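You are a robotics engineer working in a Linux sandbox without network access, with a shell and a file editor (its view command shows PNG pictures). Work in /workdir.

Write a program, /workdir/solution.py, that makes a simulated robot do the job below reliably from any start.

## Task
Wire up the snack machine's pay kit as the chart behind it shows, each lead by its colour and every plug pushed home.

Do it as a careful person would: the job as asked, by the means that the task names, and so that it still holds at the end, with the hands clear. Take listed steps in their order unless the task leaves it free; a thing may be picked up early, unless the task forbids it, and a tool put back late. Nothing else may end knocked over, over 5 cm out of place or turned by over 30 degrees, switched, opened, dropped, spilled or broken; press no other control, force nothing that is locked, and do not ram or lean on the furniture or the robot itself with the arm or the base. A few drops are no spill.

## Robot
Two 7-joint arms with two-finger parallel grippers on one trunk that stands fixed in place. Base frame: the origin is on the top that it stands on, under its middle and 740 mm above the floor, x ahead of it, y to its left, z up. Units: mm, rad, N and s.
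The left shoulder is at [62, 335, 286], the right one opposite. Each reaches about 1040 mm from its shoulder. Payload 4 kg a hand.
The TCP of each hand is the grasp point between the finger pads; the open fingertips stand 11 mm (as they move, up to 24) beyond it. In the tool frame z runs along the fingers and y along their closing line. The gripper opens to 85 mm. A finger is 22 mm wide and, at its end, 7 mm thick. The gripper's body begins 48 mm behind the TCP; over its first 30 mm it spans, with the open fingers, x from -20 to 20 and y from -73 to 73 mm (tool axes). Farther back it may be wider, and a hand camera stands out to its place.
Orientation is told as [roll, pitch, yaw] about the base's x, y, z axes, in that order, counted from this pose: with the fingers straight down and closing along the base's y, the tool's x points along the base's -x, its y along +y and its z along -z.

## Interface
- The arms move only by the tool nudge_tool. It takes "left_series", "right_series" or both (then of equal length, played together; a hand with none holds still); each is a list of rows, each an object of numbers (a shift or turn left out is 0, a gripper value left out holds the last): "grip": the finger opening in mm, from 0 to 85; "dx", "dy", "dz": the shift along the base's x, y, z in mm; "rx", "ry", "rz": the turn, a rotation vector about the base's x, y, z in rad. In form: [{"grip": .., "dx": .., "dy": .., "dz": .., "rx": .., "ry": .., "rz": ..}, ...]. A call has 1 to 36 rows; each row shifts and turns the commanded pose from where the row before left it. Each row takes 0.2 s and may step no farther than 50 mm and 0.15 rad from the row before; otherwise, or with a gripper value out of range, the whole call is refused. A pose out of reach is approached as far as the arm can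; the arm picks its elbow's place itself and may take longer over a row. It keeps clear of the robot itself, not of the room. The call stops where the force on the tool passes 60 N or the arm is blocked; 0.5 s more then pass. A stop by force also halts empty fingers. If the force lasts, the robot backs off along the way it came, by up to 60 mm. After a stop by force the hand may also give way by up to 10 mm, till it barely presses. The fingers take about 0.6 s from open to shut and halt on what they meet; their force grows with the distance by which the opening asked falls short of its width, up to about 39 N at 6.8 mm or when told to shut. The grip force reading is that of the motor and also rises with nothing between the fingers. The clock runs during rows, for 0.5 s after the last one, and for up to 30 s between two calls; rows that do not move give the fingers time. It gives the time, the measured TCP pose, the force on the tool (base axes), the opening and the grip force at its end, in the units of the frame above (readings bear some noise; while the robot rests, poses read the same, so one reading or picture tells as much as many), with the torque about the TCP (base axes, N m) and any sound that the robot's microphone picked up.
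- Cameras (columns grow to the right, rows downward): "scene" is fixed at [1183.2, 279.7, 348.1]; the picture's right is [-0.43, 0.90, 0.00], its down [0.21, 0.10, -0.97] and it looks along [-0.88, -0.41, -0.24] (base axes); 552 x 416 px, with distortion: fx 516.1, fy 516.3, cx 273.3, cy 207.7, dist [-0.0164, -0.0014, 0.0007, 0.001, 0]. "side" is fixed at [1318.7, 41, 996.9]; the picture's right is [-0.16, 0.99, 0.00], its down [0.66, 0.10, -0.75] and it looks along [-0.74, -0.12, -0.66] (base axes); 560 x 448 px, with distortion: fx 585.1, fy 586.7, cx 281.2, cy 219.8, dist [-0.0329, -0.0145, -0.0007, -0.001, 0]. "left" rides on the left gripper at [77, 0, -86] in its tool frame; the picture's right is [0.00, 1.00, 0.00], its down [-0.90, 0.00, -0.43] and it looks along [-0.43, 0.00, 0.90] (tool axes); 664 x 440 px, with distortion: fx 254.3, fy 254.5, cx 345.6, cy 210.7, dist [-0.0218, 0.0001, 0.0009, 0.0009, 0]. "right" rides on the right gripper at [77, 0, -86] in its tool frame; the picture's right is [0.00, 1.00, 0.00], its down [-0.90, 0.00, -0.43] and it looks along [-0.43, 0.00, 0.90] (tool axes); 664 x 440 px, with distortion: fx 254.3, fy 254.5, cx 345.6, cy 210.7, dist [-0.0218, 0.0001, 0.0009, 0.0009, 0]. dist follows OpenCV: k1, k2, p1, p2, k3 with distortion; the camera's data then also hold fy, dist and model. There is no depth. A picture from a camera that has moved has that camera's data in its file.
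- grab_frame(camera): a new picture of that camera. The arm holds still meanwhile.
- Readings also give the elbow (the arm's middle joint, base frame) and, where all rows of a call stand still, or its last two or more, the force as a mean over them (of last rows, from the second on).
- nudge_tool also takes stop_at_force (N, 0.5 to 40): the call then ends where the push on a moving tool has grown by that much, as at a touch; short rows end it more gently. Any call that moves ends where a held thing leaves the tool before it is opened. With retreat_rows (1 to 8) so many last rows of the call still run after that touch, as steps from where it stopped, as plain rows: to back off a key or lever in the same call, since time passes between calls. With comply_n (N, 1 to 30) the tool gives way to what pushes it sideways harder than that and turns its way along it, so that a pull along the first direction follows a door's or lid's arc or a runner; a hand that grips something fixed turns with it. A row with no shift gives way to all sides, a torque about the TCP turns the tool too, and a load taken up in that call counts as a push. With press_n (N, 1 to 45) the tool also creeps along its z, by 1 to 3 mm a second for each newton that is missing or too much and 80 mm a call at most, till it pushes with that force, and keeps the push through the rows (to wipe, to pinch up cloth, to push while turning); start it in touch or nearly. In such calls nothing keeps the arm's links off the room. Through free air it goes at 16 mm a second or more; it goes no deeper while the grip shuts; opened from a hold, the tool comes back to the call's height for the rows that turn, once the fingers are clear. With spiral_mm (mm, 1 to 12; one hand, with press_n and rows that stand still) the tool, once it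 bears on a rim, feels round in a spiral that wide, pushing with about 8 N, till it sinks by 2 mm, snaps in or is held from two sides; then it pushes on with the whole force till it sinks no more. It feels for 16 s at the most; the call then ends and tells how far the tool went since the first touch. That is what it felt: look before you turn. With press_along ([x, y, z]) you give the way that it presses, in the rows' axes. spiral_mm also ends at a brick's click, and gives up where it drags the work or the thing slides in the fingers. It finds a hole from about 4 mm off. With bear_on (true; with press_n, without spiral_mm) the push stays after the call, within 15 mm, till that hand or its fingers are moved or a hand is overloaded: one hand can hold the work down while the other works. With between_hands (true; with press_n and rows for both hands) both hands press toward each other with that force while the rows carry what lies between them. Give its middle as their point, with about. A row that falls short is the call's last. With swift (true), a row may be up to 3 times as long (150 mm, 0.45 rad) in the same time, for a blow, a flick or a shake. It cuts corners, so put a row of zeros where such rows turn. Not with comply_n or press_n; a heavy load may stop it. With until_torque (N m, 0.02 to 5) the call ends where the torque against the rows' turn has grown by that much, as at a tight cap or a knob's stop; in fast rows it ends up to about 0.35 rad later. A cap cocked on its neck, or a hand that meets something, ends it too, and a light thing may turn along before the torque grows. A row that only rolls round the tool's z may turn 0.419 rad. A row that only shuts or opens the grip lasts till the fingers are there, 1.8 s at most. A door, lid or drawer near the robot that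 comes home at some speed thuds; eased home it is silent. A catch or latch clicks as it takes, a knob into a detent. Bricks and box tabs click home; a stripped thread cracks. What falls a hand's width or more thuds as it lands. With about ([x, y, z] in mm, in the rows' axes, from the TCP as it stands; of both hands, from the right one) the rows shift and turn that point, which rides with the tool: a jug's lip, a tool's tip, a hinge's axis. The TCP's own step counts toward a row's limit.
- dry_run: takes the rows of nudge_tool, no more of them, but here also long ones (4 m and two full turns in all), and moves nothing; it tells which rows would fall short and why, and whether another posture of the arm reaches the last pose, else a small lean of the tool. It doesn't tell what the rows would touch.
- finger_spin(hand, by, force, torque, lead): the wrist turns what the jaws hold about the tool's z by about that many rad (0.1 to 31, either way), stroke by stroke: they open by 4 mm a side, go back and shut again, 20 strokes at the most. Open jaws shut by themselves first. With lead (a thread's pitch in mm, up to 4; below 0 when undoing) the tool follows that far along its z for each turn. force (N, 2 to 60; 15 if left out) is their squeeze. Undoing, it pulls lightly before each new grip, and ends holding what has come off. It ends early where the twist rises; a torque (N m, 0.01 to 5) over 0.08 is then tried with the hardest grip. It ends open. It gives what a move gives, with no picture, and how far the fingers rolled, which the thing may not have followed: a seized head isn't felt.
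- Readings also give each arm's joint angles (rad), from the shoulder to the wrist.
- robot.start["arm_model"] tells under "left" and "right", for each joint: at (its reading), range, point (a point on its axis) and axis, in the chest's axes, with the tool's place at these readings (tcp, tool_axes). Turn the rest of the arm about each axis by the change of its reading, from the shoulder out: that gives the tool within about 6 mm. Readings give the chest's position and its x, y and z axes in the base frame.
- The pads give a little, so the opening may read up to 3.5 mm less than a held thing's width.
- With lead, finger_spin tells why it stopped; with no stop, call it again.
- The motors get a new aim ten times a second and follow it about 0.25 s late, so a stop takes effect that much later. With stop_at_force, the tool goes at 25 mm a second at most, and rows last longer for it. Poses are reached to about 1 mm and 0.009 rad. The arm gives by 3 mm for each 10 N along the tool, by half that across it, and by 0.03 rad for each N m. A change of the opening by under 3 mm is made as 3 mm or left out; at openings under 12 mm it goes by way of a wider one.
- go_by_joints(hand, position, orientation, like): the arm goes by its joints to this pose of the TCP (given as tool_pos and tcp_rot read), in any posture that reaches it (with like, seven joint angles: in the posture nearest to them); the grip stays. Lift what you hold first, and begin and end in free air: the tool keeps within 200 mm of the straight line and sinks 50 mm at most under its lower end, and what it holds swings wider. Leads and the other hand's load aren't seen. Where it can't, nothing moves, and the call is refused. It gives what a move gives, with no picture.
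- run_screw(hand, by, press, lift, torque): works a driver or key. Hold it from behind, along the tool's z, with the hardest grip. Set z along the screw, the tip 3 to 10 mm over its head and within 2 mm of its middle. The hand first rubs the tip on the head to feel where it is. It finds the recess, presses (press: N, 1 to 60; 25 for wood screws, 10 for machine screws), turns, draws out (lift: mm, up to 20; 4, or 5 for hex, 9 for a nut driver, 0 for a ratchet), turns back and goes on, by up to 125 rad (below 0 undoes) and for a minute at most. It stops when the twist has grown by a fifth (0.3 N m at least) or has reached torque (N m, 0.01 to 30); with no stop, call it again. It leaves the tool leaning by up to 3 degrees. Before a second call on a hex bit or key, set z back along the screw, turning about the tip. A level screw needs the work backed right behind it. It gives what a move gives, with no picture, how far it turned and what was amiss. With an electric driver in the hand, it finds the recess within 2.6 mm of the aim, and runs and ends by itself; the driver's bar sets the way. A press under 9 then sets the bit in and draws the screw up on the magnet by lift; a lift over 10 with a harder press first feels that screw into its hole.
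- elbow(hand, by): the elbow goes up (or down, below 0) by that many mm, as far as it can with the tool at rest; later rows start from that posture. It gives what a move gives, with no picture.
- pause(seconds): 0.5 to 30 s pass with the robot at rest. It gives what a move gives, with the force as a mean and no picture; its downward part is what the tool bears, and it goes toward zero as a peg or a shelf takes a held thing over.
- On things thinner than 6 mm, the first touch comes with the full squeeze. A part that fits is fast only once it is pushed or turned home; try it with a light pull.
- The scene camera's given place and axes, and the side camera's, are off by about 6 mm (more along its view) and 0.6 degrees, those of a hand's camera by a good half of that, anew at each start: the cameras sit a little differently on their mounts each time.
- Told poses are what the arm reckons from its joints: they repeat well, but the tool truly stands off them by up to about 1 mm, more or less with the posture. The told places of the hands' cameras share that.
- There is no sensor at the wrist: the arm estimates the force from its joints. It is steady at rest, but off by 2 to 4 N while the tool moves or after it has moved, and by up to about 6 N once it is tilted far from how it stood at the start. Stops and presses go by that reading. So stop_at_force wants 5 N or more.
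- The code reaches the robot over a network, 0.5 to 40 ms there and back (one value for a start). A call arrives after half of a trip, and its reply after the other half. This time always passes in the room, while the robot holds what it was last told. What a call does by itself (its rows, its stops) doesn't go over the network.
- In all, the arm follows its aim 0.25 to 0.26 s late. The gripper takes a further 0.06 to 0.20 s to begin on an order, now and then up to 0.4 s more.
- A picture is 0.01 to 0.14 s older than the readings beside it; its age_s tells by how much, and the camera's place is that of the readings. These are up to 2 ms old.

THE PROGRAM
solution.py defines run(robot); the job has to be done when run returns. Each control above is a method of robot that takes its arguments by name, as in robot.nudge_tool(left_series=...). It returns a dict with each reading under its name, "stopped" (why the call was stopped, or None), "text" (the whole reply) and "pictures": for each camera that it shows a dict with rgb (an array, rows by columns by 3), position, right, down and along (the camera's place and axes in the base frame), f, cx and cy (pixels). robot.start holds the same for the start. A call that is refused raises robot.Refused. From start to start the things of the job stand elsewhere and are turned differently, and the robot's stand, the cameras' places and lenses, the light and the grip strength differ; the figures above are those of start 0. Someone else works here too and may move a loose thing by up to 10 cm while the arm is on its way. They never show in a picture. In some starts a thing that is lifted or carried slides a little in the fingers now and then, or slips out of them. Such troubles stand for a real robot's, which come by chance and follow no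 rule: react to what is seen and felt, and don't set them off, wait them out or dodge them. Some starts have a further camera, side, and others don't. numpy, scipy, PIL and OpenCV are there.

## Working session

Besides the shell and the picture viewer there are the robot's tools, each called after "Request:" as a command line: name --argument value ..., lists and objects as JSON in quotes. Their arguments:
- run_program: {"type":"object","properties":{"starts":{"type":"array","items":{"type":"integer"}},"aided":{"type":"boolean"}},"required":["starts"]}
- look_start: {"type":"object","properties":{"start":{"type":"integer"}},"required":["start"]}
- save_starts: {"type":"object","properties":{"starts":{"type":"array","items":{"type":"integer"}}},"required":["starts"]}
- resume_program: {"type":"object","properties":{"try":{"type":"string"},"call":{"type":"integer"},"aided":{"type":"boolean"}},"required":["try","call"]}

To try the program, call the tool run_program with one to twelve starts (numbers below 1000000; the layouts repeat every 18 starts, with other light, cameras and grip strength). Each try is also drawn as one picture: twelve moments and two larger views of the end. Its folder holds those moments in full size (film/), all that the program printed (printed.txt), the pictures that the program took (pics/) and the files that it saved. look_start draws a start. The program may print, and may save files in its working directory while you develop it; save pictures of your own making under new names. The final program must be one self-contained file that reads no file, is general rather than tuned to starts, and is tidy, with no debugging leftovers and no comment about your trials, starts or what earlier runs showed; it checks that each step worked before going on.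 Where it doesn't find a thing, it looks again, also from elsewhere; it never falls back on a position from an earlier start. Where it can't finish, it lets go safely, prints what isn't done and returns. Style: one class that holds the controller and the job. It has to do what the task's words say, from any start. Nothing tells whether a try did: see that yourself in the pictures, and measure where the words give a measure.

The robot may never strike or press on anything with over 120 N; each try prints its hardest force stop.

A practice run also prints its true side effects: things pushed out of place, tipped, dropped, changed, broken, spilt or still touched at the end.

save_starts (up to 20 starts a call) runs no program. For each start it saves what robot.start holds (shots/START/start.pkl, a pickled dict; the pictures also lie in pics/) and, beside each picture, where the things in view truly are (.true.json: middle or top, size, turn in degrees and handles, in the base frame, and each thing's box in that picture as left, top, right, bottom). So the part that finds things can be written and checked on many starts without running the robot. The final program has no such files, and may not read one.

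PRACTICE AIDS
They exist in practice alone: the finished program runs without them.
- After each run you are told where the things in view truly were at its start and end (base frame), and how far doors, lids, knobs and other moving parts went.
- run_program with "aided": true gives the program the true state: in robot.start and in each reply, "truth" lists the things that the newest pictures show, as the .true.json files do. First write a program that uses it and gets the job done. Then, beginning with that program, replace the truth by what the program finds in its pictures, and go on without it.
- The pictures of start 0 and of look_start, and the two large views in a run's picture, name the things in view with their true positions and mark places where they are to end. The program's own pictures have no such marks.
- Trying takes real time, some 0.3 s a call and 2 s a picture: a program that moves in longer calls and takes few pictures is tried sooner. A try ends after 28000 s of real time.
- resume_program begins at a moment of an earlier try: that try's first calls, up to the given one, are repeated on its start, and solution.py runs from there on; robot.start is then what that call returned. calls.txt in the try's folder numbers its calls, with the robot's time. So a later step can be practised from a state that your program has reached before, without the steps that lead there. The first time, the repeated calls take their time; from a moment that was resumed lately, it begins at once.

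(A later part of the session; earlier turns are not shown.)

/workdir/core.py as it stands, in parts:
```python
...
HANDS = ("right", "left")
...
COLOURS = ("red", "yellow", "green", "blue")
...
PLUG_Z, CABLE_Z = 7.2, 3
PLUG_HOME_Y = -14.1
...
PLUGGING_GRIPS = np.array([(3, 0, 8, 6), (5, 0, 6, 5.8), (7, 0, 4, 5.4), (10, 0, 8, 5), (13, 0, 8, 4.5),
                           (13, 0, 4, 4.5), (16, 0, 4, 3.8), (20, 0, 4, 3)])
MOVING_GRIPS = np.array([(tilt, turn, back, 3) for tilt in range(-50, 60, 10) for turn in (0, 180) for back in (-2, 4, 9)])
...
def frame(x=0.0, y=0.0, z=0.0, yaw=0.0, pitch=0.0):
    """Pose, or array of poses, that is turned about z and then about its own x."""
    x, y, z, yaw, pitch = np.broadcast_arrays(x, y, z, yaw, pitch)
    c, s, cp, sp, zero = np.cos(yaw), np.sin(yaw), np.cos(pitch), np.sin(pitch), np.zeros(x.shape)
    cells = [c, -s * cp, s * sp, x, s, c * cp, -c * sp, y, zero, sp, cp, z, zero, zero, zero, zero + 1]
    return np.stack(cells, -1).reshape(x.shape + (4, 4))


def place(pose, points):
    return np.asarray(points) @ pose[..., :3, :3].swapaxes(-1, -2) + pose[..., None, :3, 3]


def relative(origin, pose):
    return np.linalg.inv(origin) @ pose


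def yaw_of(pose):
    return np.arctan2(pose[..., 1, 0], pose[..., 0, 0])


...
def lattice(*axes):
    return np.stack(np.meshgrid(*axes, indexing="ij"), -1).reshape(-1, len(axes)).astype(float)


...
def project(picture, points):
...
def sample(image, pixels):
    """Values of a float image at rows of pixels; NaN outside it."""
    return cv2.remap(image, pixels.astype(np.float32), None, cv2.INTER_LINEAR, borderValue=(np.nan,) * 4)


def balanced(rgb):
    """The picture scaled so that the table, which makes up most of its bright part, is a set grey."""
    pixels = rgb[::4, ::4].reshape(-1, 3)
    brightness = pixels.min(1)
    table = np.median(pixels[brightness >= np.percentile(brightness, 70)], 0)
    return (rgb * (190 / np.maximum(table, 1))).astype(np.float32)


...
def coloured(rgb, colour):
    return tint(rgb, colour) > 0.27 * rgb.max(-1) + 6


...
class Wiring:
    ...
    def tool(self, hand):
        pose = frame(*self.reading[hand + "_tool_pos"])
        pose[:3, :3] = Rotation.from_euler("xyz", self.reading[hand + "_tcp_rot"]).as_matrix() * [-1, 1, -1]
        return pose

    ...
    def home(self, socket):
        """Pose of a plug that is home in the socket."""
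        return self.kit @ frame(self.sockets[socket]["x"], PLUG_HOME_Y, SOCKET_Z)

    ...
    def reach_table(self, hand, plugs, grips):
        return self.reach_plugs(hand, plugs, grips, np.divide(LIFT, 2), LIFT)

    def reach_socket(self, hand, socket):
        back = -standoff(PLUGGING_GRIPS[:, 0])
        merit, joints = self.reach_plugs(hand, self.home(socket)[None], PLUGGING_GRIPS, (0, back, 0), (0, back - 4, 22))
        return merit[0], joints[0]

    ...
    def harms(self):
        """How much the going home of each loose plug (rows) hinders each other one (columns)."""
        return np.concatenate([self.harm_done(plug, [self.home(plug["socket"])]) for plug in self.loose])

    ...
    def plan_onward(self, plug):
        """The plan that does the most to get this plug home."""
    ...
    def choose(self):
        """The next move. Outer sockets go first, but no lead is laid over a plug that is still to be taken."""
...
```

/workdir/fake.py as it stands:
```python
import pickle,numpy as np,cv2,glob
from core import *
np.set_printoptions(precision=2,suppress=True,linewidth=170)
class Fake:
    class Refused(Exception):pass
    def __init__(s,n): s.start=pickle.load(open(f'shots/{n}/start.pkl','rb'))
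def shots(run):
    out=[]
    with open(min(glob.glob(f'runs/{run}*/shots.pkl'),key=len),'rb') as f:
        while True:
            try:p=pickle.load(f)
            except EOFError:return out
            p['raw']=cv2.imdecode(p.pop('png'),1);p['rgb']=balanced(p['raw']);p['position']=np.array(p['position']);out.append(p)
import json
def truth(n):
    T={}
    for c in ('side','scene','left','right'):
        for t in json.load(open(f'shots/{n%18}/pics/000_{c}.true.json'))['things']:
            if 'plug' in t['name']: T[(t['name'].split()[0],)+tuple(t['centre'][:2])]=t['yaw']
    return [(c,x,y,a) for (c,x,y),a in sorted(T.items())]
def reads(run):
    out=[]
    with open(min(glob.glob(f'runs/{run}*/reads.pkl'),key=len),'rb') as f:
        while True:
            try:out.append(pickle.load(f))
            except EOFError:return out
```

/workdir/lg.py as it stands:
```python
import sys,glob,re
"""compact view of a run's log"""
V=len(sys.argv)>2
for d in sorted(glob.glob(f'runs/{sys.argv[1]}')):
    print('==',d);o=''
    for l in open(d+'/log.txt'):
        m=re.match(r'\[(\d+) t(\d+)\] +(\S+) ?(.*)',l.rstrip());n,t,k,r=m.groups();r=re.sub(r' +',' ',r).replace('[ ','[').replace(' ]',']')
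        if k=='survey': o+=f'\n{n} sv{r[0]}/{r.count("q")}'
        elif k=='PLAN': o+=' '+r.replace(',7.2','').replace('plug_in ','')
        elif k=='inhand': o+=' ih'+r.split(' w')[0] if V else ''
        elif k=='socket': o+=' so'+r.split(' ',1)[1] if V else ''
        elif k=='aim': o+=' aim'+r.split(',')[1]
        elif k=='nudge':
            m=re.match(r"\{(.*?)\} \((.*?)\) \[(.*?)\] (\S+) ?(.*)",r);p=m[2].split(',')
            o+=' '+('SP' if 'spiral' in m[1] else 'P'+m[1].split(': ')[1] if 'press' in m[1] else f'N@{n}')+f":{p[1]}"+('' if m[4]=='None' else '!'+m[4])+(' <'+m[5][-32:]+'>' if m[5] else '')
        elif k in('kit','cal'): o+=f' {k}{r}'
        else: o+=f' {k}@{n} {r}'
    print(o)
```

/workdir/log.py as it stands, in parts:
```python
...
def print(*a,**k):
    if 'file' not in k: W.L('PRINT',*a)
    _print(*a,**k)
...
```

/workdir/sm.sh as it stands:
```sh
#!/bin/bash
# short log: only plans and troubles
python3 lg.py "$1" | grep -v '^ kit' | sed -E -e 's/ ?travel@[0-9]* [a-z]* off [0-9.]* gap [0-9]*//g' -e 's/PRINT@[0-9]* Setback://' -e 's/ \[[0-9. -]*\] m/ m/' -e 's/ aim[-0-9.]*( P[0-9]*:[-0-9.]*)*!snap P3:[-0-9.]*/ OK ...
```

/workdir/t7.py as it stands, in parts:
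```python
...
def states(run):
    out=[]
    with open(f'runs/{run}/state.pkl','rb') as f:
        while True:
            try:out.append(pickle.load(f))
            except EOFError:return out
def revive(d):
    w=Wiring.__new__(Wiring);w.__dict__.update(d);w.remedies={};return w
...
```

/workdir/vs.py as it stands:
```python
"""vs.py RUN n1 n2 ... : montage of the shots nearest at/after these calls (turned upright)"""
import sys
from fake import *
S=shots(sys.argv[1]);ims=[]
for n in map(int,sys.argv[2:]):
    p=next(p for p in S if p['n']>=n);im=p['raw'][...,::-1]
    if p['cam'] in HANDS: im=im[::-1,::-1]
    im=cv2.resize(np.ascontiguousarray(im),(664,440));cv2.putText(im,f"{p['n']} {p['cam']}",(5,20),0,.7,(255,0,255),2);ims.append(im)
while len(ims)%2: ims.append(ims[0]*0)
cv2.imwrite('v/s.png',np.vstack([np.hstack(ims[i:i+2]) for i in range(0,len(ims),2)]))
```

Request:
run_program --starts '[44,19,22,28,29,30,31,32,35,51,52,43]'

```text
start 44: the program ran to its end; ended at 906 s after 493 calls; force stops 0; side effects: none; picture: runs/029_start44/film.png
truly, at the start (base frame, mm): red lead middle [500.0, -73.0, 3.0]; red plug middle [380.0, -123.0, 8.0], turned 80.0 degrees; red plug middle [403.0, 15.0, 8.0], turned 80.0 degrees; yellow lead middle [543.0, -103.0, 3.0]; yellow plug middle [354.0, -190.0, 8.0], turned 71.0 degrees; yellow plug middle [444.0, 75.0, 8.0], turned 73.0 degrees; green lead middle [701.0, 98.0, 3.0]; green plug middle [637.0, 214.0, 8.0], turned 61.0 degrees; green plug middle [570.0, 91.0, 8.0], turned 62.0 degrees; blue lead middle [676.0, 104.0, 4.0]; blue plug middle [715.0, 306.0, 8.0], turned 29.0 degrees; blue plug middle [478.0, 159.0, 8.0], turned 37.0 degrees
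truly, at the end (base frame, mm): red lead middle [445.0, -4.0, 19.0]; red plug middle [328.0, 33.0, 40.0], turned 45.0 degrees; red plug middle [409.0, 114.0, 40.0], turned 45.0 degrees; yellow lead middle [475.0, -9.0, 14.0]; yellow plug middle [242.0, -50.0, 40.0], turned 46.0 degrees; yellow plug middle [514.0, 222.0, 40.0], turned 45.0 degrees; green lead middle [592.0, 155.0, 20.0]; green plug middle [595.0, 303.0, 40.0], turned 45.0 degrees; green plug middle [443.0, 151.0, 40.0], turned 45.0 degrees; blue lead middle [676.0, 175.0, 13.0]; blue plug middle [681.0, 386.0, 40.0], turned 45.0 degrees; blue plug middle [480.0, 185.0, 40.0], turned 45.0 degrees
Setback: the yellow plug did not go home.
All eight plugs are home.

start 19: the program ran to its end; ended at 653 s after 364 calls; force stops 0; side effects: none; picture: runs/029_start19/film.png
truly, at the start (base frame, mm): red lead middle [297.0, -283.0, 3.0]; red plug middle [183.0, -219.0, 8.0], turned 28.0 degrees; red plug middle [307.0, -153.0, 8.0], turned 28.0 degrees; yellow lead middle [339.0, -294.0, 3.0]; yellow plug middle [135.0, -267.0, 8.0], turned 40.0 degrees; yellow plug middle [350.0, -88.0, 8.0], turned 40.0 degrees; green lead middle [596.0, -33.0, 4.0]; green plug middle [572.0, 98.0, 8.0], turned 40.0 degrees; green plug middle [470.0, 3.0, 8.0], turned 42.0 degrees; blue lead middle [620.0, 1.0, 3.0]; blue plug middle [582.0, 210.0, 8.0], turned 53.0 degrees; blue plug middle [423.0, -25.0, 8.0], turned 51.0 degrees
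truly, at the end (base frame, mm): red lead middle [303.0, -145.0, 19.0]; red plug middle [186.0, -108.0, 40.0], turned 45.0 degrees; red plug middle [268.0, -27.0, 40.0], turned 45.0 degrees; yellow lead middle [334.0, -152.0, 15.0]; yellow plug middle [100.0, -192.0, 40.0], turned 45.0 degrees; yellow plug middle [373.0, 80.0, 40.0], turned 46.0 degrees; green lead middle [454.0, 16.0, 20.0]; green plug middle [454.0, 162.0, 40.0], turned 46.0 degrees; green plug middle [302.0, 10.0, 40.0], turned 46.0 degrees; blue lead middle [499.0, 29.0, 13.0]; blue plug middle [540.0, 245.0, 40.0], turned 45.0 degrees; blue plug middle [338.0, 43.0, 40.0], turned 44.0 degrees
All eight plugs are home.

start 22: the program ran to its end; ended at 583 s after 329 calls; force stops 0; side effects: none; picture: runs/029_start22/film.png
truly, at the start (base frame, mm): red lead middle [287.0, -226.0, 3.0]; red plug middle [164.0, -182.0, 8.0], turned 38.0 degrees; red plug middle [275.0, -96.0, 8.0], turned 38.0 degrees; yellow lead middle [438.0, -279.0, -8.0]; yellow plug middle [234.0, -300.0, 8.0], turned 53.0 degrees; yellow plug middle [404.0, -77.0, 8.0], turned 53.0 degrees; green lead middle [569.0, -31.0, 3.0]; green plug middle [569.0, 101.0, 8.0], turned 32.0 degrees; green plug middle [451.0, 26.0, 8.0], turned 32.0 degrees; blue lead middle [592.0, -32.0, 3.0]; blue plug middle [616.0, 172.0, 8.0], turned 36.0 degrees; blue plug middle [390.0, 6.0, 8.0], turned 36.0 degrees
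truly, at the end (base frame, mm): red lead middle [302.0, -146.0, 19.0]; red plug middle [186.0, -109.0, 40.0], turned 44.0 degrees; red plug middle [267.0, -27.0, 40.0], turned 45.0 degrees; yellow lead middle [330.0, -154.0, 14.0]; yellow plug middle [100.0, -192.0, 40.0], turned 45.0 degrees; yellow plug middle [372.0, 80.0, 40.0], turned 45.0 degrees; green lead middle [451.0, 12.0, 25.0]; green plug middle [454.0, 162.0, 40.0], turned 45.0 degrees; green plug middle [302.0, 10.0, 40.0], turned 45.0 degrees; blue lead middle [546.0, 42.0, 13.0]; blue plug middle [540.0, 245.0, 40.0], turned 45.0 degrees; blue plug middle [339.0, 44.0, 40.0], turned 45.0 degrees
All eight plugs are home.

start 28: the program ran to its end; ended at 651 s after 363 calls; force stops 0; side effects: none; picture: runs/029_start28/film.png
truly, at the start (base frame, mm): red lead middle [250.0, -191.0, 3.0]; red plug middle [130.0, -138.0, 8.0], turned 34.0 degrees; red plug middle [247.0, -60.0, 8.0], turned 34.0 degrees; yellow lead middle [392.0, -249.0, 3.0]; yellow plug middle [189.0, -284.0, 8.0], turned 57.0 degrees; yellow plug middle [341.0, -49.0, 8.0], turned 57.0 degrees; green lead middle [584.0, -93.0, 3.0]; green plug middle [518.0, 21.0, 8.0], turned 62.0 degrees; green plug middle [453.0, -103.0, 8.0], turned 62.0 degrees; blue lead middle [576.0, -32.0, 3.0]; blue plug middle [640.0, 163.0, 8.0], turned 22.0 degrees; blue plug middle [381.0, 57.0, 8.0], turned 22.0 degrees
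truly, at the end (base frame, mm): red lead middle [303.0, -145.0, 19.0]; red plug middle [186.0, -108.0, 40.0], turned 45.0 degrees; red plug middle [268.0, -27.0, 40.0], turned 45.0 degrees; yellow lead middle [331.0, -154.0, 15.0]; yellow plug middle [100.0, -192.0, 40.0], turned 45.0 degrees; yellow plug middle [372.0, 80.0, 40.0], turned 45.0 degrees; green lead middle [454.0, 16.0, 21.0]; green plug middle [454.0, 162.0, 40.0], turned 45.0 degrees; green plug middle [302.0, 10.0, 40.0], turned 46.0 degrees; blue lead middle [496.0, 26.0, 14.0]; blue plug middle [540.0, 245.0, 40.0], turned 45.0 degrees; blue plug middle [338.0, 44.0, 40.0], turned 45.0 degrees
All eight plugs are home.

start 29: the program ran to its end; ended at 671 s after 369 calls; force stops 0; side effects: none; picture: runs/029_start29/film.png
truly, at the start (base frame, mm): red lead middle [315.0, -220.0, 3.0]; red plug middle [185.0, -210.0, 8.0], turned 53.0 degrees; red plug middle [269.0, -98.0, 8.0], turned 53.0 degrees; yellow lead middle [304.0, -276.0, 3.0]; yellow plug middle [104.0, -224.0, 8.0], turned 33.0 degrees; yellow plug middle [340.0, -72.0, 8.0], turned 33.0 degrees; green lead middle [468.0, 2.0, 3.0]; green plug middle [412.0, 120.0, 8.0], turned 56.0 degrees; green plug middle [334.0, 3.0, 8.0], turned 56.0 degrees; blue lead middle [646.0, -61.0, -6.0]; blue plug middle [617.0, 140.0, 8.0], turned 51.0 degrees; blue plug middle [442.0, -78.0, 8.0], turned 51.0 degrees
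truly, at the end (base frame, mm): red lead middle [303.0, -146.0, 19.0]; red plug middle [186.0, -109.0, 40.0], turned 45.0 degrees; red plug middle [268.0, -27.0, 40.0], turned 45.0 degrees; yellow lead middle [329.0, -153.0, 14.0]; yellow plug middle [100.0, -192.0, 40.0], turned 45.0 degrees; yellow plug middle [373.0, 80.0, 40.0], turned 45.0 degrees; green lead middle [452.0, 15.0, 19.0]; green plug middle [454.0, 162.0, 40.0], turned 45.0 degrees; green plug middle [302.0, 10.0, 40.0], turned 45.0 degrees; blue lead middle [550.0, 46.0, 14.0]; blue plug middle [540.0, 245.0, 40.0], turned 45.0 degrees; blue plug middle [339.0, 44.0, 40.0], turned 45.0 degrees
All eight plugs are home.

start 30: the program ran to its end; ended at 589 s after 333 calls; force stops 0; side effects: none; picture: runs/029_start30/film.png
truly, at the start (base frame, mm): red lead middle [283.0, -233.0, 3.0]; red plug middle [162.0, -182.0, 8.0], turned 35.0 degrees; red plug middle [277.0, -102.0, 8.0], turned 35.0 degrees; yellow lead middle [398.0, -290.0, -3.0]; yellow plug middle [192.0, -298.0, 8.0], turned 49.0 degrees; yellow plug middle [375.0, -86.0, 8.0], turned 49.0 degrees; green lead middle [594.0, 81.0, 3.0]; green plug middle [526.0, 194.0, 8.0], turned 63.0 degrees; green plug middle [462.0, 69.0, 8.0], turned 63.0 degrees; blue lead middle [647.0, 44.0, 3.0]; blue plug middle [572.0, 234.0, 8.0], turned 65.0 degrees; blue plug middle [452.0, -19.0, 8.0], turned 65.0 degrees
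truly, at the end (base frame, mm): red lead middle [303.0, -145.0, 19.0]; red plug middle [186.0, -108.0, 40.0], turned 45.0 degrees; red plug middle [268.0, -27.0, 40.0], turned 45.0 degrees; yellow lead middle [331.0, -154.0, 14.0]; yellow plug middle [100.0, -192.0, 40.0], turned 46.0 degrees; yellow plug middle [373.0, 80.0, 40.0], turned 45.0 degrees; green lead middle [451.0, 13.0, 24.0]; green plug middle [454.0, 162.0, 40.0], turned 45.0 degrees; green plug middle [302.0, 10.0, 40.0], turned 46.0 degrees; blue lead middle [551.0, 47.0, 13.0]; blue plug middle [540.0, 245.0, 40.0], turned 45.0 degrees; blue plug middle [339.0, 44.0, 40.0], turned 46.0 degrees
All eight plugs are home.

start 31: the program ran to its end; ended at 591 s after 327 calls; force stops 0; side effects: none; picture: runs/029_start31/film.png
truly, at the start (base frame, mm): red lead middle [371.0, -269.0, 5.0]; red plug middle [260.0, -196.0, 8.0], turned 25.0 degrees; red plug middle [389.0, -141.0, 8.0], turned 26.0 degrees; yellow lead middle [363.0, -219.0, 3.0]; yellow plug middle [163.0, -252.0, 8.0], turned 56.0 degrees; yellow plug middle [317.0, -18.0, 8.0], turned 56.0 degrees; green lead middle [530.0, 14.0, 3.0]; green plug middle [516.0, 146.0, 8.0], turned 38.0 degrees; green plug middle [406.0, 59.0, 8.0], turned 38.0 degrees; blue lead middle [614.0, -28.0, 3.0]; blue plug middle [579.0, 174.0, 8.0], turned 53.0 degrees; blue plug middle [410.0, -50.0, 8.0], turned 53.0 degrees
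truly, at the end (base frame, mm): red lead middle [303.0, -145.0, 19.0]; red plug middle [186.0, -108.0, 40.0], turned 45.0 degrees; red plug middle [268.0, -27.0, 40.0], turned 46.0 degrees; yellow lead middle [330.0, -154.0, 14.0]; yellow plug middle [100.0, -192.0, 40.0], turned 45.0 degrees; yellow plug middle [373.0, 80.0, 40.0], turned 45.0 degrees; green lead middle [451.0, 12.0, 24.0]; green plug middle [454.0, 162.0, 40.0], turned 45.0 degrees; green plug middle [302.0, 10.0, 40.0], turned 45.0 degrees; blue lead middle [548.0, 44.0, 13.0]; blue plug middle [540.0, 245.0, 40.0], turned 45.0 degrees; blue plug middle [339.0, 44.0, 40.0], turned 45.0 degrees
All eight plugs are home.

start 32: the program ran to its end; ended at 619 s after 336 calls; force stops 0; side effects: none; picture: runs/029_start32/film.png
truly, at the start (base frame, mm): red lead middle [387.0, -112.0, 3.0]; red plug middle [257.0, -107.0, 8.0], turned 56.0 degrees; red plug middle [336.0, 8.0, 8.0], turned 56.0 degrees; yellow lead middle [405.0, -275.0, -2.0]; yellow plug middle [199.0, -265.0, 8.0], turned 45.0 degrees; yellow plug middle [399.0, -68.0, 8.0], turned 45.0 degrees; green lead middle [648.0, -19.0, 4.0]; green plug middle [562.0, 84.0, 8.0], turned 71.0 degrees; green plug middle [520.0, -50.0, 8.0], turned 71.0 degrees; blue lead middle [625.0, 3.0, 3.0]; blue plug middle [627.0, 205.0, 8.0], turned 42.0 degrees; blue plug middle [418.0, 18.0, 8.0], turned 42.0 degrees
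truly, at the end (base frame, mm): red lead middle [303.0, -145.0, 19.0]; red plug middle [186.0, -108.0, 40.0], turned 45.0 degrees; red plug middle [268.0, -27.0, 40.0], turned 45.0 degrees; yellow lead middle [332.0, -152.0, 13.0]; yellow plug middle [100.0, -192.0, 40.0], turned 45.0 degrees; yellow plug middle [372.0, 80.0, 40.0], turned 45.0 degrees; green lead middle [458.0, 22.0, 21.0]; green plug middle [454.0, 162.0, 40.0], turned 46.0 degrees; green plug middle [302.0, 10.0, 40.0], turned 46.0 degrees; blue lead middle [487.0, 14.0, 17.0]; blue plug middle [540.0, 245.0, 40.0], turned 44.0 degrees; blue plug middle [338.0, 43.0, 40.0], turned 45.0 degrees
All eight plugs are home.

start 35: the program ran to its end; ended at 643 s after 359 calls; force stops 0; side effects: none; picture: runs/029_start35/film.png
truly, at the start (base frame, mm): red lead middle [560.0, -122.0, 5.0]; red plug middle [430.0, -110.0, 8.0], turned 56.0 degrees; red plug middle [513.0, -1.0, 8.0], turned 52.0 degrees; yellow lead middle [473.0, -146.0, 3.0]; yellow plug middle [282.0, -52.0, 8.0], turned 25.0 degrees; yellow plug middle [544.0, 46.0, 8.0], turned 21.0 degrees; green lead middle [692.0, 155.0, 3.0]; green plug middle [681.0, 286.0, 8.0], turned 37.0 degrees; green plug middle [569.0, 203.0, 8.0], turned 37.0 degrees; blue lead middle [723.0, 147.0, 3.0]; blue plug middle [711.0, 352.0, 8.0], turned 47.0 degrees; blue plug middle [518.0, 149.0, 8.0], turned 47.0 degrees
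truly, at the end (base frame, mm): red lead middle [445.0, -4.0, 19.0]; red plug middle [328.0, 33.0, 40.0], turned 45.0 degrees; red plug middle [409.0, 114.0, 40.0], turned 45.0 degrees; yellow lead middle [472.0, -13.0, 14.0]; yellow plug middle [242.0, -50.0, 40.0], turned 45.0 degrees; yellow plug middle [514.0, 222.0, 40.0], turned 45.0 degrees; green lead middle [591.0, 154.0, 20.0]; green plug middle [595.0, 303.0, 40.0], turned 45.0 degrees; green plug middle [443.0, 151.0, 40.0], turned 45.0 degrees; blue lead middle [675.0, 173.0, 13.0]; blue plug middle [681.0, 386.0, 40.0], turned 45.0 degrees; blue plug middle [480.0, 185.0, 40.0], turned 45.0 degrees
All eight plugs are home.

start 51: the program ran to its end; ended at 971 s after 503 calls; force stops 0; side effects: none; picture: runs/029_start51/film.png
truly, at the start (base frame, mm): red lead middle [535.0, -136.0, 5.0]; red plug middle [420.0, -72.0, 8.0], turned 29.0 degrees; red plug middle [543.0, -6.0, 8.0], turned 28.0 degrees; yellow lead middle [471.0, -107.0, 3.0]; yellow plug middle [278.0, -30.0, 8.0], turned 26.0 degrees; yellow plug middle [532.0, 88.0, 8.0], turned 26.0 degrees; green lead middle [696.0, 79.0, 3.0]; green plug middle [736.0, 200.0, 8.0], turned 10.0 degrees; green plug middle [599.0, 175.0, 8.0], turned 10.0 degrees; blue lead middle [804.0, 110.0, -2.0]; blue plug middle [735.0, 302.0, 8.0], turned 63.0 degrees; blue plug middle [607.0, 53.0, 8.0], turned 63.0 degrees
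truly, at the end (base frame, mm): red lead middle [447.0, -2.0, 19.0]; red plug middle [328.0, 33.0, 40.0], turned 45.0 degrees; red plug middle [409.0, 114.0, 40.0], turned 46.0 degrees; yellow lead middle [479.0, -5.0, 13.0]; yellow plug middle [242.0, -50.0, 40.0], turned 46.0 degrees; yellow plug middle [514.0, 221.0, 40.0], turned 43.0 degrees; green lead middle [595.0, 157.0, 19.0]; green plug middle [595.0, 303.0, 40.0], turned 45.0 degrees; green plug middle [443.0, 151.0, 40.0], turned 45.0 degrees; blue lead middle [681.0, 180.0, 12.0]; blue plug middle [681.0, 386.0, 40.0], turned 45.0 degrees; blue plug middle [480.0, 185.0, 40.0], turned 45.0 degrees
All eight plugs are home.

start 52: the program ran to its end; ended at 726 s after 415 calls; force stops 0; side effects: none; picture: runs/029_start52/film.png
truly, at the start (base frame, mm): red lead middle [555.0, -81.0, 4.0]; red plug middle [460.0, 10.0, 8.0], turned 14.0 degrees; red plug middle [597.0, 43.0, 8.0], turned 14.0 degrees; yellow lead middle [534.0, -161.0, -4.0]; yellow plug middle [328.0, -155.0, 8.0], turned 46.0 degrees; yellow plug middle [524.0, 44.0, 8.0], turned 45.0 degrees; green lead middle [703.0, 120.0, 3.0]; green plug middle [704.0, 252.0, 8.0], turned 32.0 degrees; green plug middle [584.0, 179.0, 8.0], turned 32.0 degrees; blue lead middle [776.0, 127.0, 3.0]; blue plug middle [772.0, 332.0, 8.0], turned 44.0 degrees; blue plug middle [571.0, 137.0, 8.0], turned 44.0 degrees
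truly, at the end (base frame, mm): red lead middle [445.0, -4.0, 19.0]; red plug middle [328.0, 33.0, 40.0], turned 45.0 degrees; red plug middle [409.0, 114.0, 39.0], turned 45.0 degrees; yellow lead middle [471.0, -13.0, 14.0]; yellow plug middle [242.0, -51.0, 40.0], turned 45.0 degrees; yellow plug middle [514.0, 222.0, 40.0], turned 45.0 degrees; green lead middle [591.0, 154.0, 20.0]; green plug middle [595.0, 303.0, 40.0], turned 45.0 degrees; green plug middle [443.0, 151.0, 40.0], turned 45.0 degrees; blue lead middle [678.0, 175.0, 13.0]; blue plug middle [681.0, 386.0, 40.0], turned 45.0 degrees; blue plug middle [480.0, 185.0, 40.0], turned 45.0 degrees
All eight plugs are home.

start 43: the program ran to its end; ended at 810 s after 435 calls; force stops 0; side effects: none; picture: runs/029_start43/film.png
truly, at the start (base frame, mm): red lead middle [473.0, -49.0, 3.0]; red plug middle [344.0, -29.0, 8.0], turned 49.0 degrees; red plug middle [436.0, 77.0, 8.0], turned 49.0 degrees; yellow lead middle [517.0, -113.0, 3.0]; yellow plug middle [334.0, -94.0, 8.0], turned 48.0 degrees; yellow plug middle [523.0, 112.0, 8.0], turned 48.0 degrees; green lead middle [716.0, 204.0, 3.0]; green plug middle [641.0, 313.0, 8.0], turned 67.0 degrees; green plug middle [586.0, 185.0, 8.0], turned 67.0 degrees; blue lead middle [783.0, 80.0, -5.0]; blue plug middle [759.0, 282.0, 8.0], turned 50.0 degrees; blue plug middle [579.0, 68.0, 8.0], turned 50.0 degrees
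truly, at the end (base frame, mm): red lead middle [445.0, -4.0, 19.0]; red plug middle [328.0, 33.0, 40.0], turned 45.0 degrees; red plug middle [409.0, 114.0, 40.0], turned 45.0 degrees; yellow lead middle [457.0, -25.0, 15.0]; yellow plug middle [242.0, -50.0, 40.0], turned 45.0 degrees; yellow plug middle [516.0, 220.0, 41.0], turned 46.0 degrees; green lead middle [548.0, 208.0, 50.0]; green plug middle [595.0, 303.0, 40.0], turned 45.0 degrees; green plug middle [443.0, 151.0, 40.0], turned 46.0 degrees; blue lead middle [690.0, 186.0, 14.0]; blue plug middle [681.0, 386.0, 40.0], turned 45.0 degrees; blue plug middle [480.0, 185.0, 40.0], turned 45.0 degrees
Setback: the green plug is no longer where it was seen.
Setback: the green plug is no longer where it was seen.
Setback: the green plug is no longer where it was seen.
All eight plugs are home.
```

```bash
cd /workdir && ./sm.sh '029_start43' 330; ./sm.sh '029_start44' 420; ./sm.sh '029_start51'; grep -l LEANT runs/029*/log.txt; grep -h seated runs/029_start43/log.txt; tail -12 runs/029_start43/log.txt | cut -c1-200
```

```text
== runs/029_start43
46 yellow (-274,-111,3) -> -310 R m34 OK
72 blue (292,-142,7) -> 310 REL L m-88 spot(180,-120,0) 
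93 blue (181,-120,15) -> 310 REL L m13 spot(180,-90,0) 
113 blue (181,-90,13) -> 310 REL L m49 spot(180,-65,0) 
134 blue (179,-65,11) -> 310 L m-4 OK
164 red (-221,-69,4) -> -190 R m37 OK
188 red (-81,-60,4) -> -75 R m39 OK
214 yellow (5,-98,3) -> 75 REL R m40 spot(-30,-200,0) h1.7/0.0 
230 green (101,-91,22) -> -25 L m2 OK
262 blue (13,-167,4) -> 25 R m32 OK
290 green (78,-21,-178) -> 190 REL L m31 spot(120,-48,0) RECOVER@297   the green plug is no longer where it was seen.
305 green (75,-24,-162) -> 190 REL L m22 spot(120,-48,0) RECOVER@312   the green plug is no longer where it was seen. seated@328 proud []
332 green (73,-109,-172) -> 190 REL L m38 spot(120,-48,0) RECOVER@339   the green plug is no longer where it was seen.
349 green (72,-27,18) -> 190 L m-7 OK
380 yellow (-30,-200,-0) -> 75 R m13 OK seated@415 proud [3] P10:-16.1 P16:-15.8 P22:-15.3 P28:-15.1 P3:-15.6 PRINT@435 All eight plugs are home.
== runs/029_start44
54 yellow (-330,-190,26) -> -310 R m34 h0.2/0.0 OK
85 blue (282,-105,125) -> 310 pull L None m-126 at(270,-123,26,-109)[-49.9 3.1 0.] 
111 blue (226,-90,-5) -> 310 REL L m40 spot(240,-48,0) 
131 blue (237,-52,0) -> 310 L m-2 OK
159 red (-265,-159,35) -> -190 R m37 OK
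182 green (155,-108,15) -> 190 REL L m38 spot(90,-48,0) 
207 green (90,-49,25) -> 190 L m-4 OK
234 green (19,-146,24) -> -25 REL L m37 spot(90,-90,0) h0.5/0.0 
260 blue (6,-31,-12) -> 25 R m36 OK
284 yellow (-61,-59,53) -> 75 REL R m54 spot(-60,-90,0) h1.0/0.0 N@294:-90.1 <): the force on the tool changed>
299 green (88,-91,-4) -> -25 R m4 h0.2/0.0 OK
326 yellow (-64,-78,42) -> 75 R m15 aim-15.6 P10:-19.3 P16:-18.9 P22:-18.4 P28:-17.1 P3:-17.0 P10:-21.4 P16:-19.4 P22:-18.8 P28:-18.3 P3:-18.3 P10:-25.8 P3:-25.7 P10:-19.5 P16:-19.3 P22:-18.8 P28:-17.2 P3:-17.1 P10:-19.6 P16:-19.4 P22:-19.1 P28:-18.3 P3:-18.3 P10:-22.2 P16:-19.6 P22:-19.2 P28:-18.9 P3:-18.9 P10:-25.8 P3:-25.8 RECOVER@391   the yellow plug did not go home.
403 yellow (-64,-76,49) -> 75 REL L m45 spot(60,-65,0) 
430 red (-148,-75,52) -> -75 R m39 OK
455 yellow (59,-66,3) -> 75 R m14 P18:-78.6 P3:-78.0 FLAT@465 -1.6 OK seated@492 proud [] PRINT@493 All eight plugs are home.
== runs/029_start51
48 yellow (-269,-23,-18) -> -310 R m31 OK
86 blue (288,-109,18) -> 310 REL L m-2 spot(150,-90,0) 
115 blue (151,-88,16) -> 310 L m-3 OK
150 red (-198,-153,-15) -> -190 R m37 OK
182 red (-62,-190,-39) -> -75 R m37 OK
218 yellow (-6,-122,-17) -> 75 REL R m34 spot(-30,-200,0) h1.6/0.0 
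244 blue (21,-197,15) -> 25 R m26 OK
280 green (101,-105,-53) -> -25 R m34 OK
324 yellow (-30,-198,-4) -> 75 R m11 OK
358 green (218,-184,-62) -> 190 REL R m-63 spot(60,-65,0) 
376 green (62,-63,12) -> 190 pull R None m-42 at(82,-152,26,100)[-108.51 -51.24 0.] COV 
392 green (25,-127,-31) -> 190 pull R None m-49 at(-80,-236,24,140)[-92.01 77.03 0.] COV 
408 green (20,-132,-42) -> 190 pull R None m-43 at(-48,-210,24,33)[-59.62 53.35 0.] COV 
425 green (5,-146,-76) -> 190 pull R None m-60 at(-156,-144,24,-127)[74.3 -29.66 0.] COV 
440 green (36,-137,-38) -> 190 REL L m24 spot(120,-48,0) 
464 green (118,-46,-8) -> 190 L m-4 OK seated@502 proud [] PRINT@503 All eight plugs are home.
[328 t608] seated 0.96/-0.6 0.94/-1.6 0.97/-0.1 0.30/0.4 0.95/-1.4 0.09/-0.8 0.92/-1.5 0.81/-1.7 proud []
[415 t770] seated 0.96/-0.4 0.94/-1.9 0.97/-0.1 0.96/2.0 0.94/-0.1 0.95/-0.7 0.84/-0.3 0.81/-1.6 proud [3]
[396 t736]   nudge {'press_n': 10} (75.1,-18.5,40.0,-0) [-2.29 -9.13  2.6 ] None 
[397 t738]   nudge {'press_n': 16} (75.3,-17.3,39.6,-0) [ -4.44 -16.15   4.2 ] None 
[398 t741]   nudge {'press_n': 22} (75.2,-15.3,39.7,-0) [ -4.9  -22.16   3.3 ] None 
[399 t744]   nudge {'press_n': 28} (75.4,-14.6,39.9,0) [ -4.17 -27.67   6.2 ] snap 
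[400 t746]   nudge {'press_n': 3} (75.3,-15.3,40.1,1) [ 0.02 -3.96  0.7 ] None 
[415 t770] seated 0.96/-0.4 0.94/-1.9 0.97/-0.1 0.96/2.0 0.94/-0.1 0.95/-0.7 0.84/-0.3 0.81/-1.6 proud [3]
[426 t791]   nudge {'press_n': 10} (75.4,-16.1,39.8,0) [ -2.35 -10.19   2.1 ] None 
[427 t794]   nudge {'press_n': 16} (75.5,-15.8,39.8,1) [ -4.16 -16.     3.9 ] None 
[428 t796]   nudge {'press_n': 22} (75.4,-15.3,39.7,0) [ -5.33 -22.3    4.7 ] None 
[429 t799]   nudge {'press_n': 28} (75.3,-15.1,39.7,0) [ -4.31 -27.11   5.7 ] None 
[430 t801]   nudge {'press_n': 3} (75.8,-15.6,40.1,1) [-0.47 -4.03  1.8 ] None 
[435 t810] PRINT All eight plugs are home.
```

```bash
cd /workdir && python3 t7.py 029_start43:100:480
```

```text
(no output)
```

View /workdir/v/s.png

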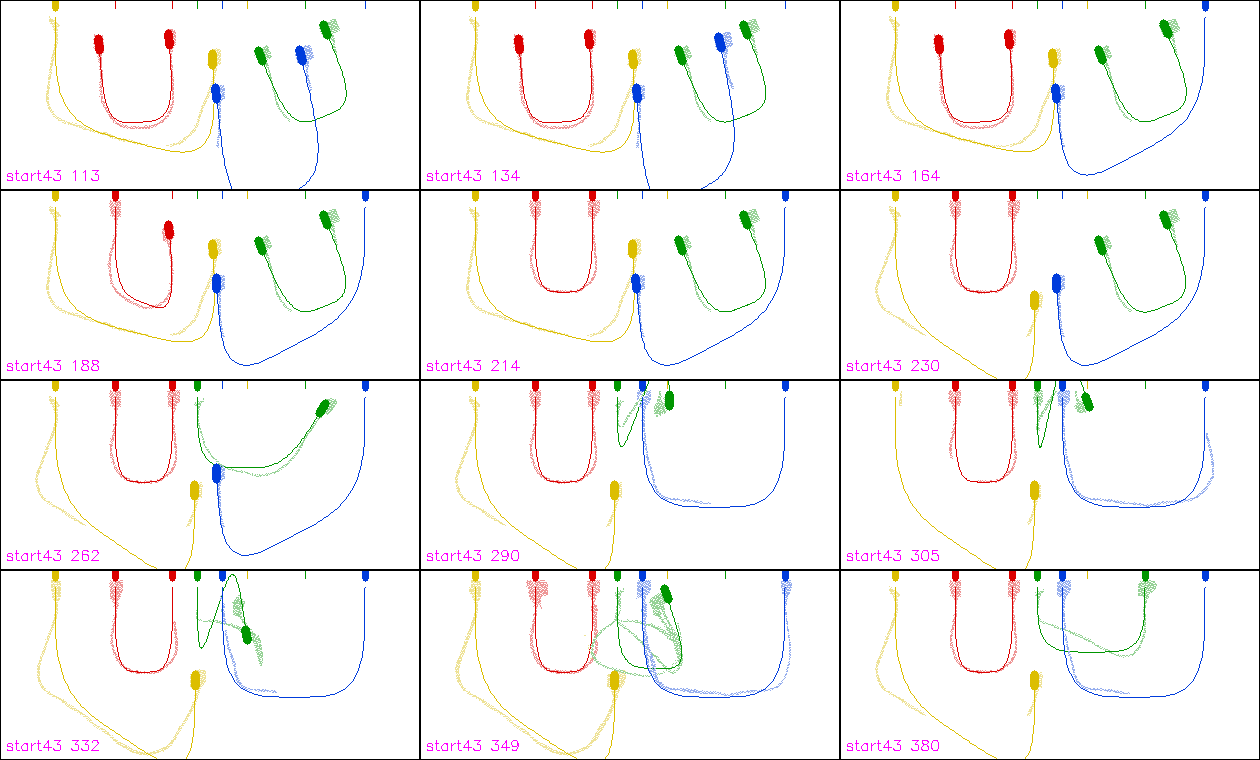

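```bash
cd /workdir && python3 vs.py 029_start43 264 274 391 405
```

```text
(no output)
```

View /workdir/v/s.png

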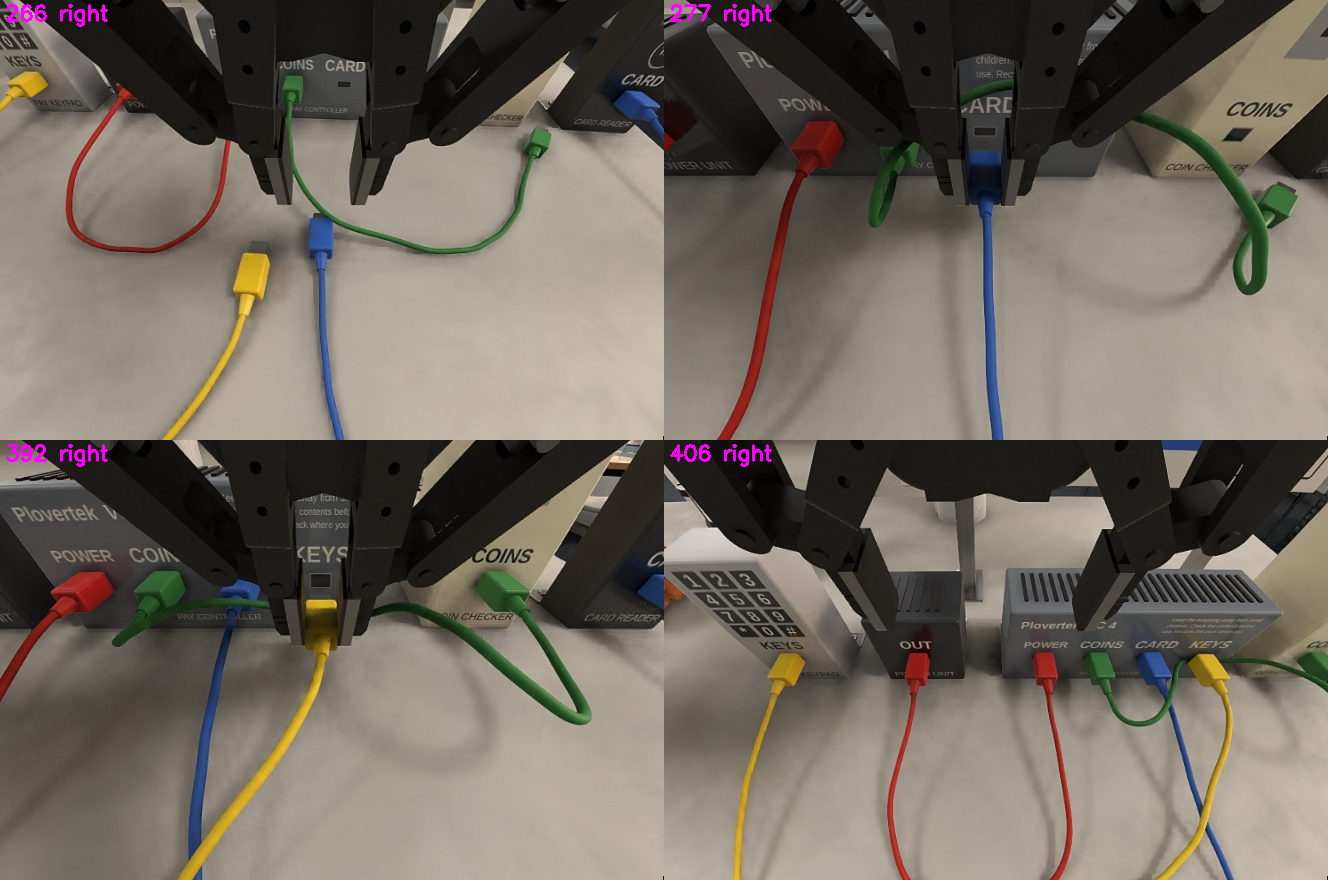

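```bash
cd /workdir && cat > rp.py <<'E'
"""rp.py RUN n [socket_x]: replay the planner on a saved state"""
from t7 import *
from collections import Counter
def kp(w,p):
    r=relative(w.kit,p);return f"({r[0,3]:.0f},{r[1,3]:.0f},{np.degrees(yaw_of(r)):.0f})"
def show(w,plan):
    if plan is None: return 'None'
    p=plan['plug']
    return f"{p['colour']}{kp(w,p['pose'])}>{w.sockets[p['socket']]['x']} {plan['act'].__name__} {plan['hand']} m{plan['merit']:.0f} h{plan.get('harm',0):.1f} "+(kp(w,plan['spot']) if 'spot' in plan else str((plan['pull']@w.kit[:3,:3]).round()) if 'pull' in plan else '')
def state(run,n):
    w=revive(next(d for k,d in states(run) if k>=n));w.__dict__.setdefault('carried',Counter());return w
if __name__=='__main__':
    for a in sys.argv[1:]:
        run,n,*x=a.split(':');w=state(run,int(n));H=w.harms()
        if x:
            i=next(i for i,p in enumerate(w.loose) if w.sockets[p['socket']]['x']==int(x[0]))
            print(a,'harms',[(w.sockets[p['socket']]['x'],round(h,1)) for p,h in zip(w.loose,H[i].tolist()) if h>0],show(w,w.plan_onward(w.loose[i])))
        else: print(a,show(w,w.choose()))
E
python3 rp.py 029_start51:86:190 029_start51:150:190 029_start51:218:190 029_start51:280:190 029_start51:358:190 029_start43:164:190 029_start43:214:190 029_start43:262:190; python3 t7.py 029_start51:80:470
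```

```text
029_start51:86:190 harms [(25, 0.7)] green(218,-186,-33)>190 pull right m-103 h0.0 [-116.   32.    0.]
029_start51:150:190 harms [(25, 0.7)] green(218,-186,-34)>190 pull right m-101 h0.0 [-117.   27.    0.]
029_start51:218:190 harms [(25, 0.7)] green(218,-186,-34)>190 pull right m-101 h0.0 [-117.   27.    0.]
029_start51:280:190 harms [] green(218,-184,-51)>190 relocate right m-143 h2.0 (60,-65,0)
029_start51:358:190 harms [] green(219,-184,-62)>190 relocate right m-63 h0.0 (60,-65,0)
029_start43:164:190 harms [] None
029_start43:214:190 harms [] None
029_start43:262:190 harms [(25, 0.9)] green(225,-38,-32)>190 plug_in left m-4 h0.0 
```

View /workdir/v/s.png

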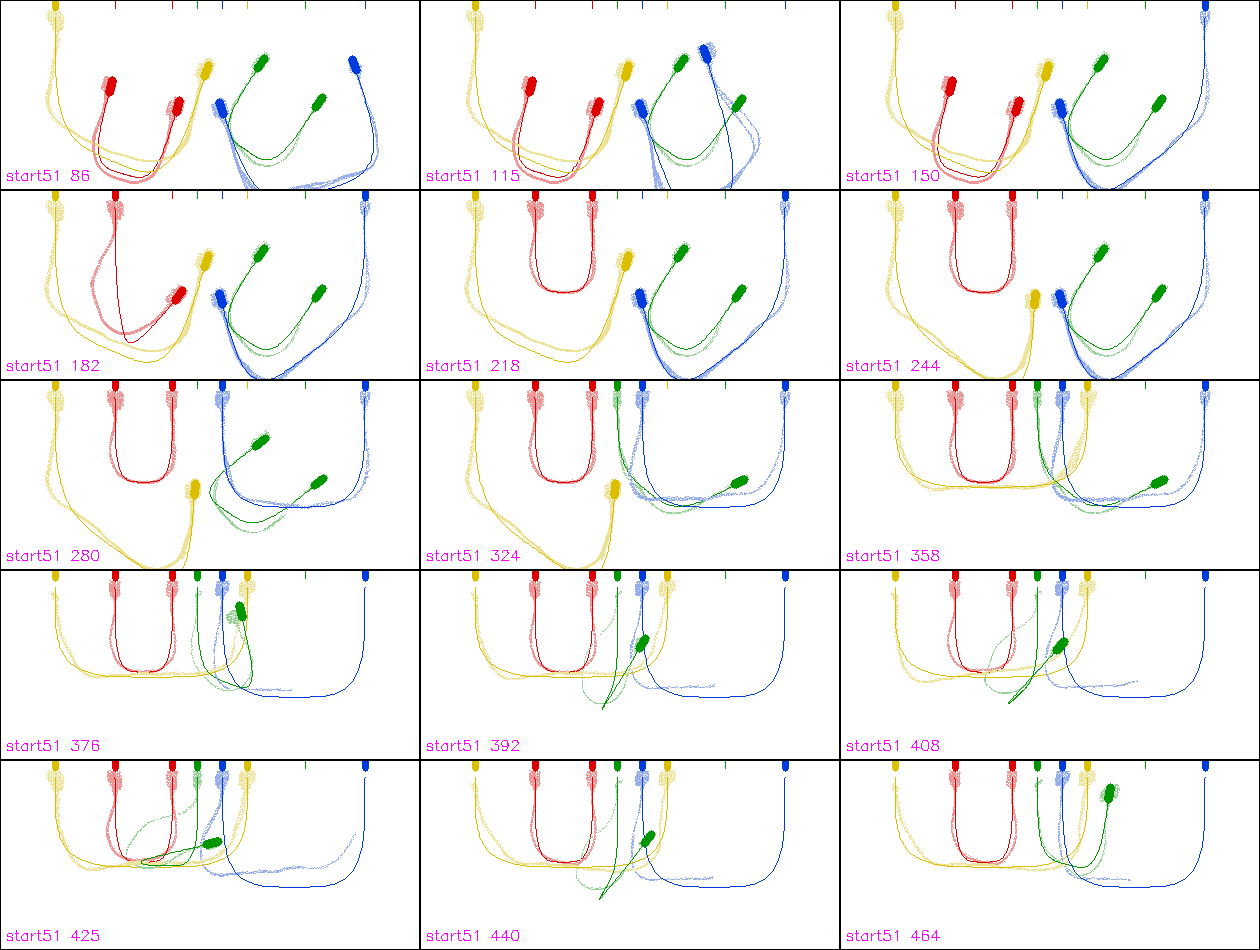

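```bash
cd /workdir && cat > rm.py <<'E'
from rp import *
w=state(sys.argv[1],int(sys.argv[2]))
xs=np.arange(*map(int,sys.argv[3].split(':')));ys=[-30,-48,-65,-90,-120,-160,-200,-240]
print('     ',*[f'{x:6d}' for x in xs])
for y in ys:
    sp=w.kit@frame(xs,y,PLUG_Z);o=['']*len(xs)
    for h in HANDS:
        m=w.reach_table(h,sp,MOVING_GRIPS)[0]
        for i in range(len(xs)): o[i]+=h[0] if np.isfinite(m[i]).any() else '.'
    for so in map(int,sys.argv[4:]):
        i0=next(i for i,s in enumerate(w.sockets) if s['x']==so);on=np.full(len(xs),-np.inf)
        for h in HANDS:
            g=PLUGGING_GRIPS[np.isfinite(w.reach_socket(h,i0)[0])]
            if len(g): on=np.maximum(on,w.reach_table(h,sp,g)[0].max(1))
        for i in range(len(xs)): o[i]+=str(int(min(9,max(0,on[i]/2)))) if np.isfinite(on[i]) else '.'
    print(f'{y:5d}',*[f'{a:>6}' for a in o])
for h in HANDS: print(h,[(s['x'],PLUGGING_GRIPS[np.isfinite(w.reach_socket(h,i)[0]),0].astype(int).tolist()) for i,s in enumerate(w.sockets)])
E
python3 rm.py 029_start51 86 0:331:30 190 310
```

```text
           0     30     60     90    120    150    180    210    240    270    300    330
  -30   rl99   rl99   rl99   .l99   .l99   .l9.   .l8.   .l4.   .l.3   ....   ....   ....
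  -48   rl99   rl99   rl99   .l89   .l69   .l59   .l29   .l.9   .l.9   .l.4   .l..   ....
  -65   rl59   rl59   rl49   .l39   .l19   .l.9   .l.9   .l.8   .l.3   .l..   ....   ....
  -90   rl.9   rl.9   rl.9   .l.9   .l.7   .l.5   .l.2   .l..   .l..   .l..   .l..   .l..
 -120   rl.2   rl.2   rl.1   .l..   .l..   .l..   .l..   .l..   .l..   .l..   .l..   .l..
 -160   rl..   rl..   rl..   .l..   .l..   .l..   .l..   .l..   .l..   .l..   .l..   .l..
 -200   rl..   rl..   rl..   rl..   .l..   .l..   .l..   .l..   .l..   .l..   .l..   .l..
 -240   rl..   rl..   rl..   rl..   .l..   .l..   .l..   .l..   .l..   .l..   .l..   .l..
right [(-190, [3, 5, 7, 10, 13, 13, 16, 20]), (-75, [3, 5, 7, 10, 13, 13, 16, 20]), (-310, [3, 5, 7, 10, 13, 13, 16, 20]), (75, [3, 5, 7, 10, 13, 13, 16, 20]), (-25, [3, 5, 7, 10, 13, 13, 16, 20]), (190, []), (25, [3, 5, 7, 10, 13, 13, 16, 20]), (310, [])]
left [(-190, [3, 5, 7, 10, 13, 13, 16, 20]), (-75, [3, 5, 7, 10, 13, 13, 16]), (-310, [3, 5, 7, 10, 13, 13, 16, 20]), (75, [3, 5, 7, 10, 13, 13, 16]), (-25, [3, 5, 7, 10, 13, 13, 16]), (190, [10, 13, 13]), (25, [3, 5, 7, 10, 13, 13, 16]), (310, [3])]
```

```bash
cd /workdir && cat fake.py | head -40; cat > strip.py <<'E'
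from rp import *
import glob
for d in sorted(glob.glob('runs/02[5789]_*')):
    run=d[5:]
    try: w=revive(states(run)[0][1]);S=shots(run)
    except Exception as e: continue
    o=[]
    for p in S:
        h=p['cam']
        if h in HANDS and 15<p['read'][h+'_gripper_width']<19:
            w.reading=p['read'];t=w.tool(h);x=relative(w.kit,t)[0,3];so=min(range(8),key=lambda i:abs(w.sockets[i]['x']-x))
            q=dict(p,rgb=balanced(p['raw']),position=np.array(p['position'])+t[:3,:3]@w.camera_shift[h])
            pts=place(w.home(so),lattice(np.arange(-8,9),[-PLUG_HOME_Y],np.arange(-10,40)))
            rgb=np.nan_to_num(sample(q['rgb'],project(q,pts)[None]))
            c={c:int(coloured(rgb,c).sum()) for c in COLOURS if c!=w.sockets[so]['colour']}
            if max(c.values())>0: o.append((p['n'],w.sockets[so]['x'],{k:v for k,v in c.items() if v}))
    if o: print(run,o)
E
python3 strip.py
```

```text
import pickle,numpy as np,cv2,glob
from core import *
np.set_printoptions(precision=2,suppress=True,linewidth=170)
class Fake:
    class Refused(Exception):pass
    def __init__(s,n): s.start=pickle.load(open(f'shots/{n}/start.pkl','rb'))
def shots(run):
    out=[]
    with open(min(glob.glob(f'runs/{run}*/shots.pkl'),key=len),'rb') as f:
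        while True:
            try:p=pickle.load(f)
            except EOFError:return out
            p['raw']=cv2.imdecode(p.pop('png'),1);p['rgb']=balanced(p['raw']);p['position']=np.array(p['position']);out.append(p)
import json
def truth(n):
    T={}
    for c in ('side','scene','left','right'):
        for t in json.load(open(f'shots/{n%18}/pics/000_{c}.true.json'))['things']:
            if 'plug' in t['name']: T[(t['name'].split()[0],)+tuple(t['centre'][:2])]=t['yaw']
    return [(c,x,y,a) for (c,x,y),a in sorted(T.items())]
def reads(run):
    out=[]
    with open(min(glob.glob(f'runs/{run}*/reads.pkl'),key=len),'rb') as f:
        while True:
            try:out.append(pickle.load(f))
            except EOFError:return out
025_start10 [(217, 190, {'yellow': 4})]
025_start15 [(353, 190, {'yellow': 2})]
025_start17 [(296, 190, {'yellow': 1})]
025_start9 [(194, 190, {'yellow': 5}), (483, 75, {'blue': 77})]
027_start27 [(178, 190, {'yellow': 1})]
028_start21 [(274, 190, {'yellow': 1})]
028_start23 [(444, 190, {'yellow': 1})]
028_start25 [(258, 25, {'green': 71})]
028_start26 [(270, 190, {'yellow': 1}), (336, -75, {'yellow': 5})]
028_start33 [(406, 190, {'yellow': 4})]
029_start19 [(223, 190, {'yellow': 1})]
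029_start31 [(199, 190, {'yellow': 6})]
029_start43 [(277, 25, {'green': 80})]
029_start44 [(221, 190, {'yellow': 1}), (443, -75, {'yellow': 6})]
029_start52 [(366, 190, {'yellow': 1})]
```

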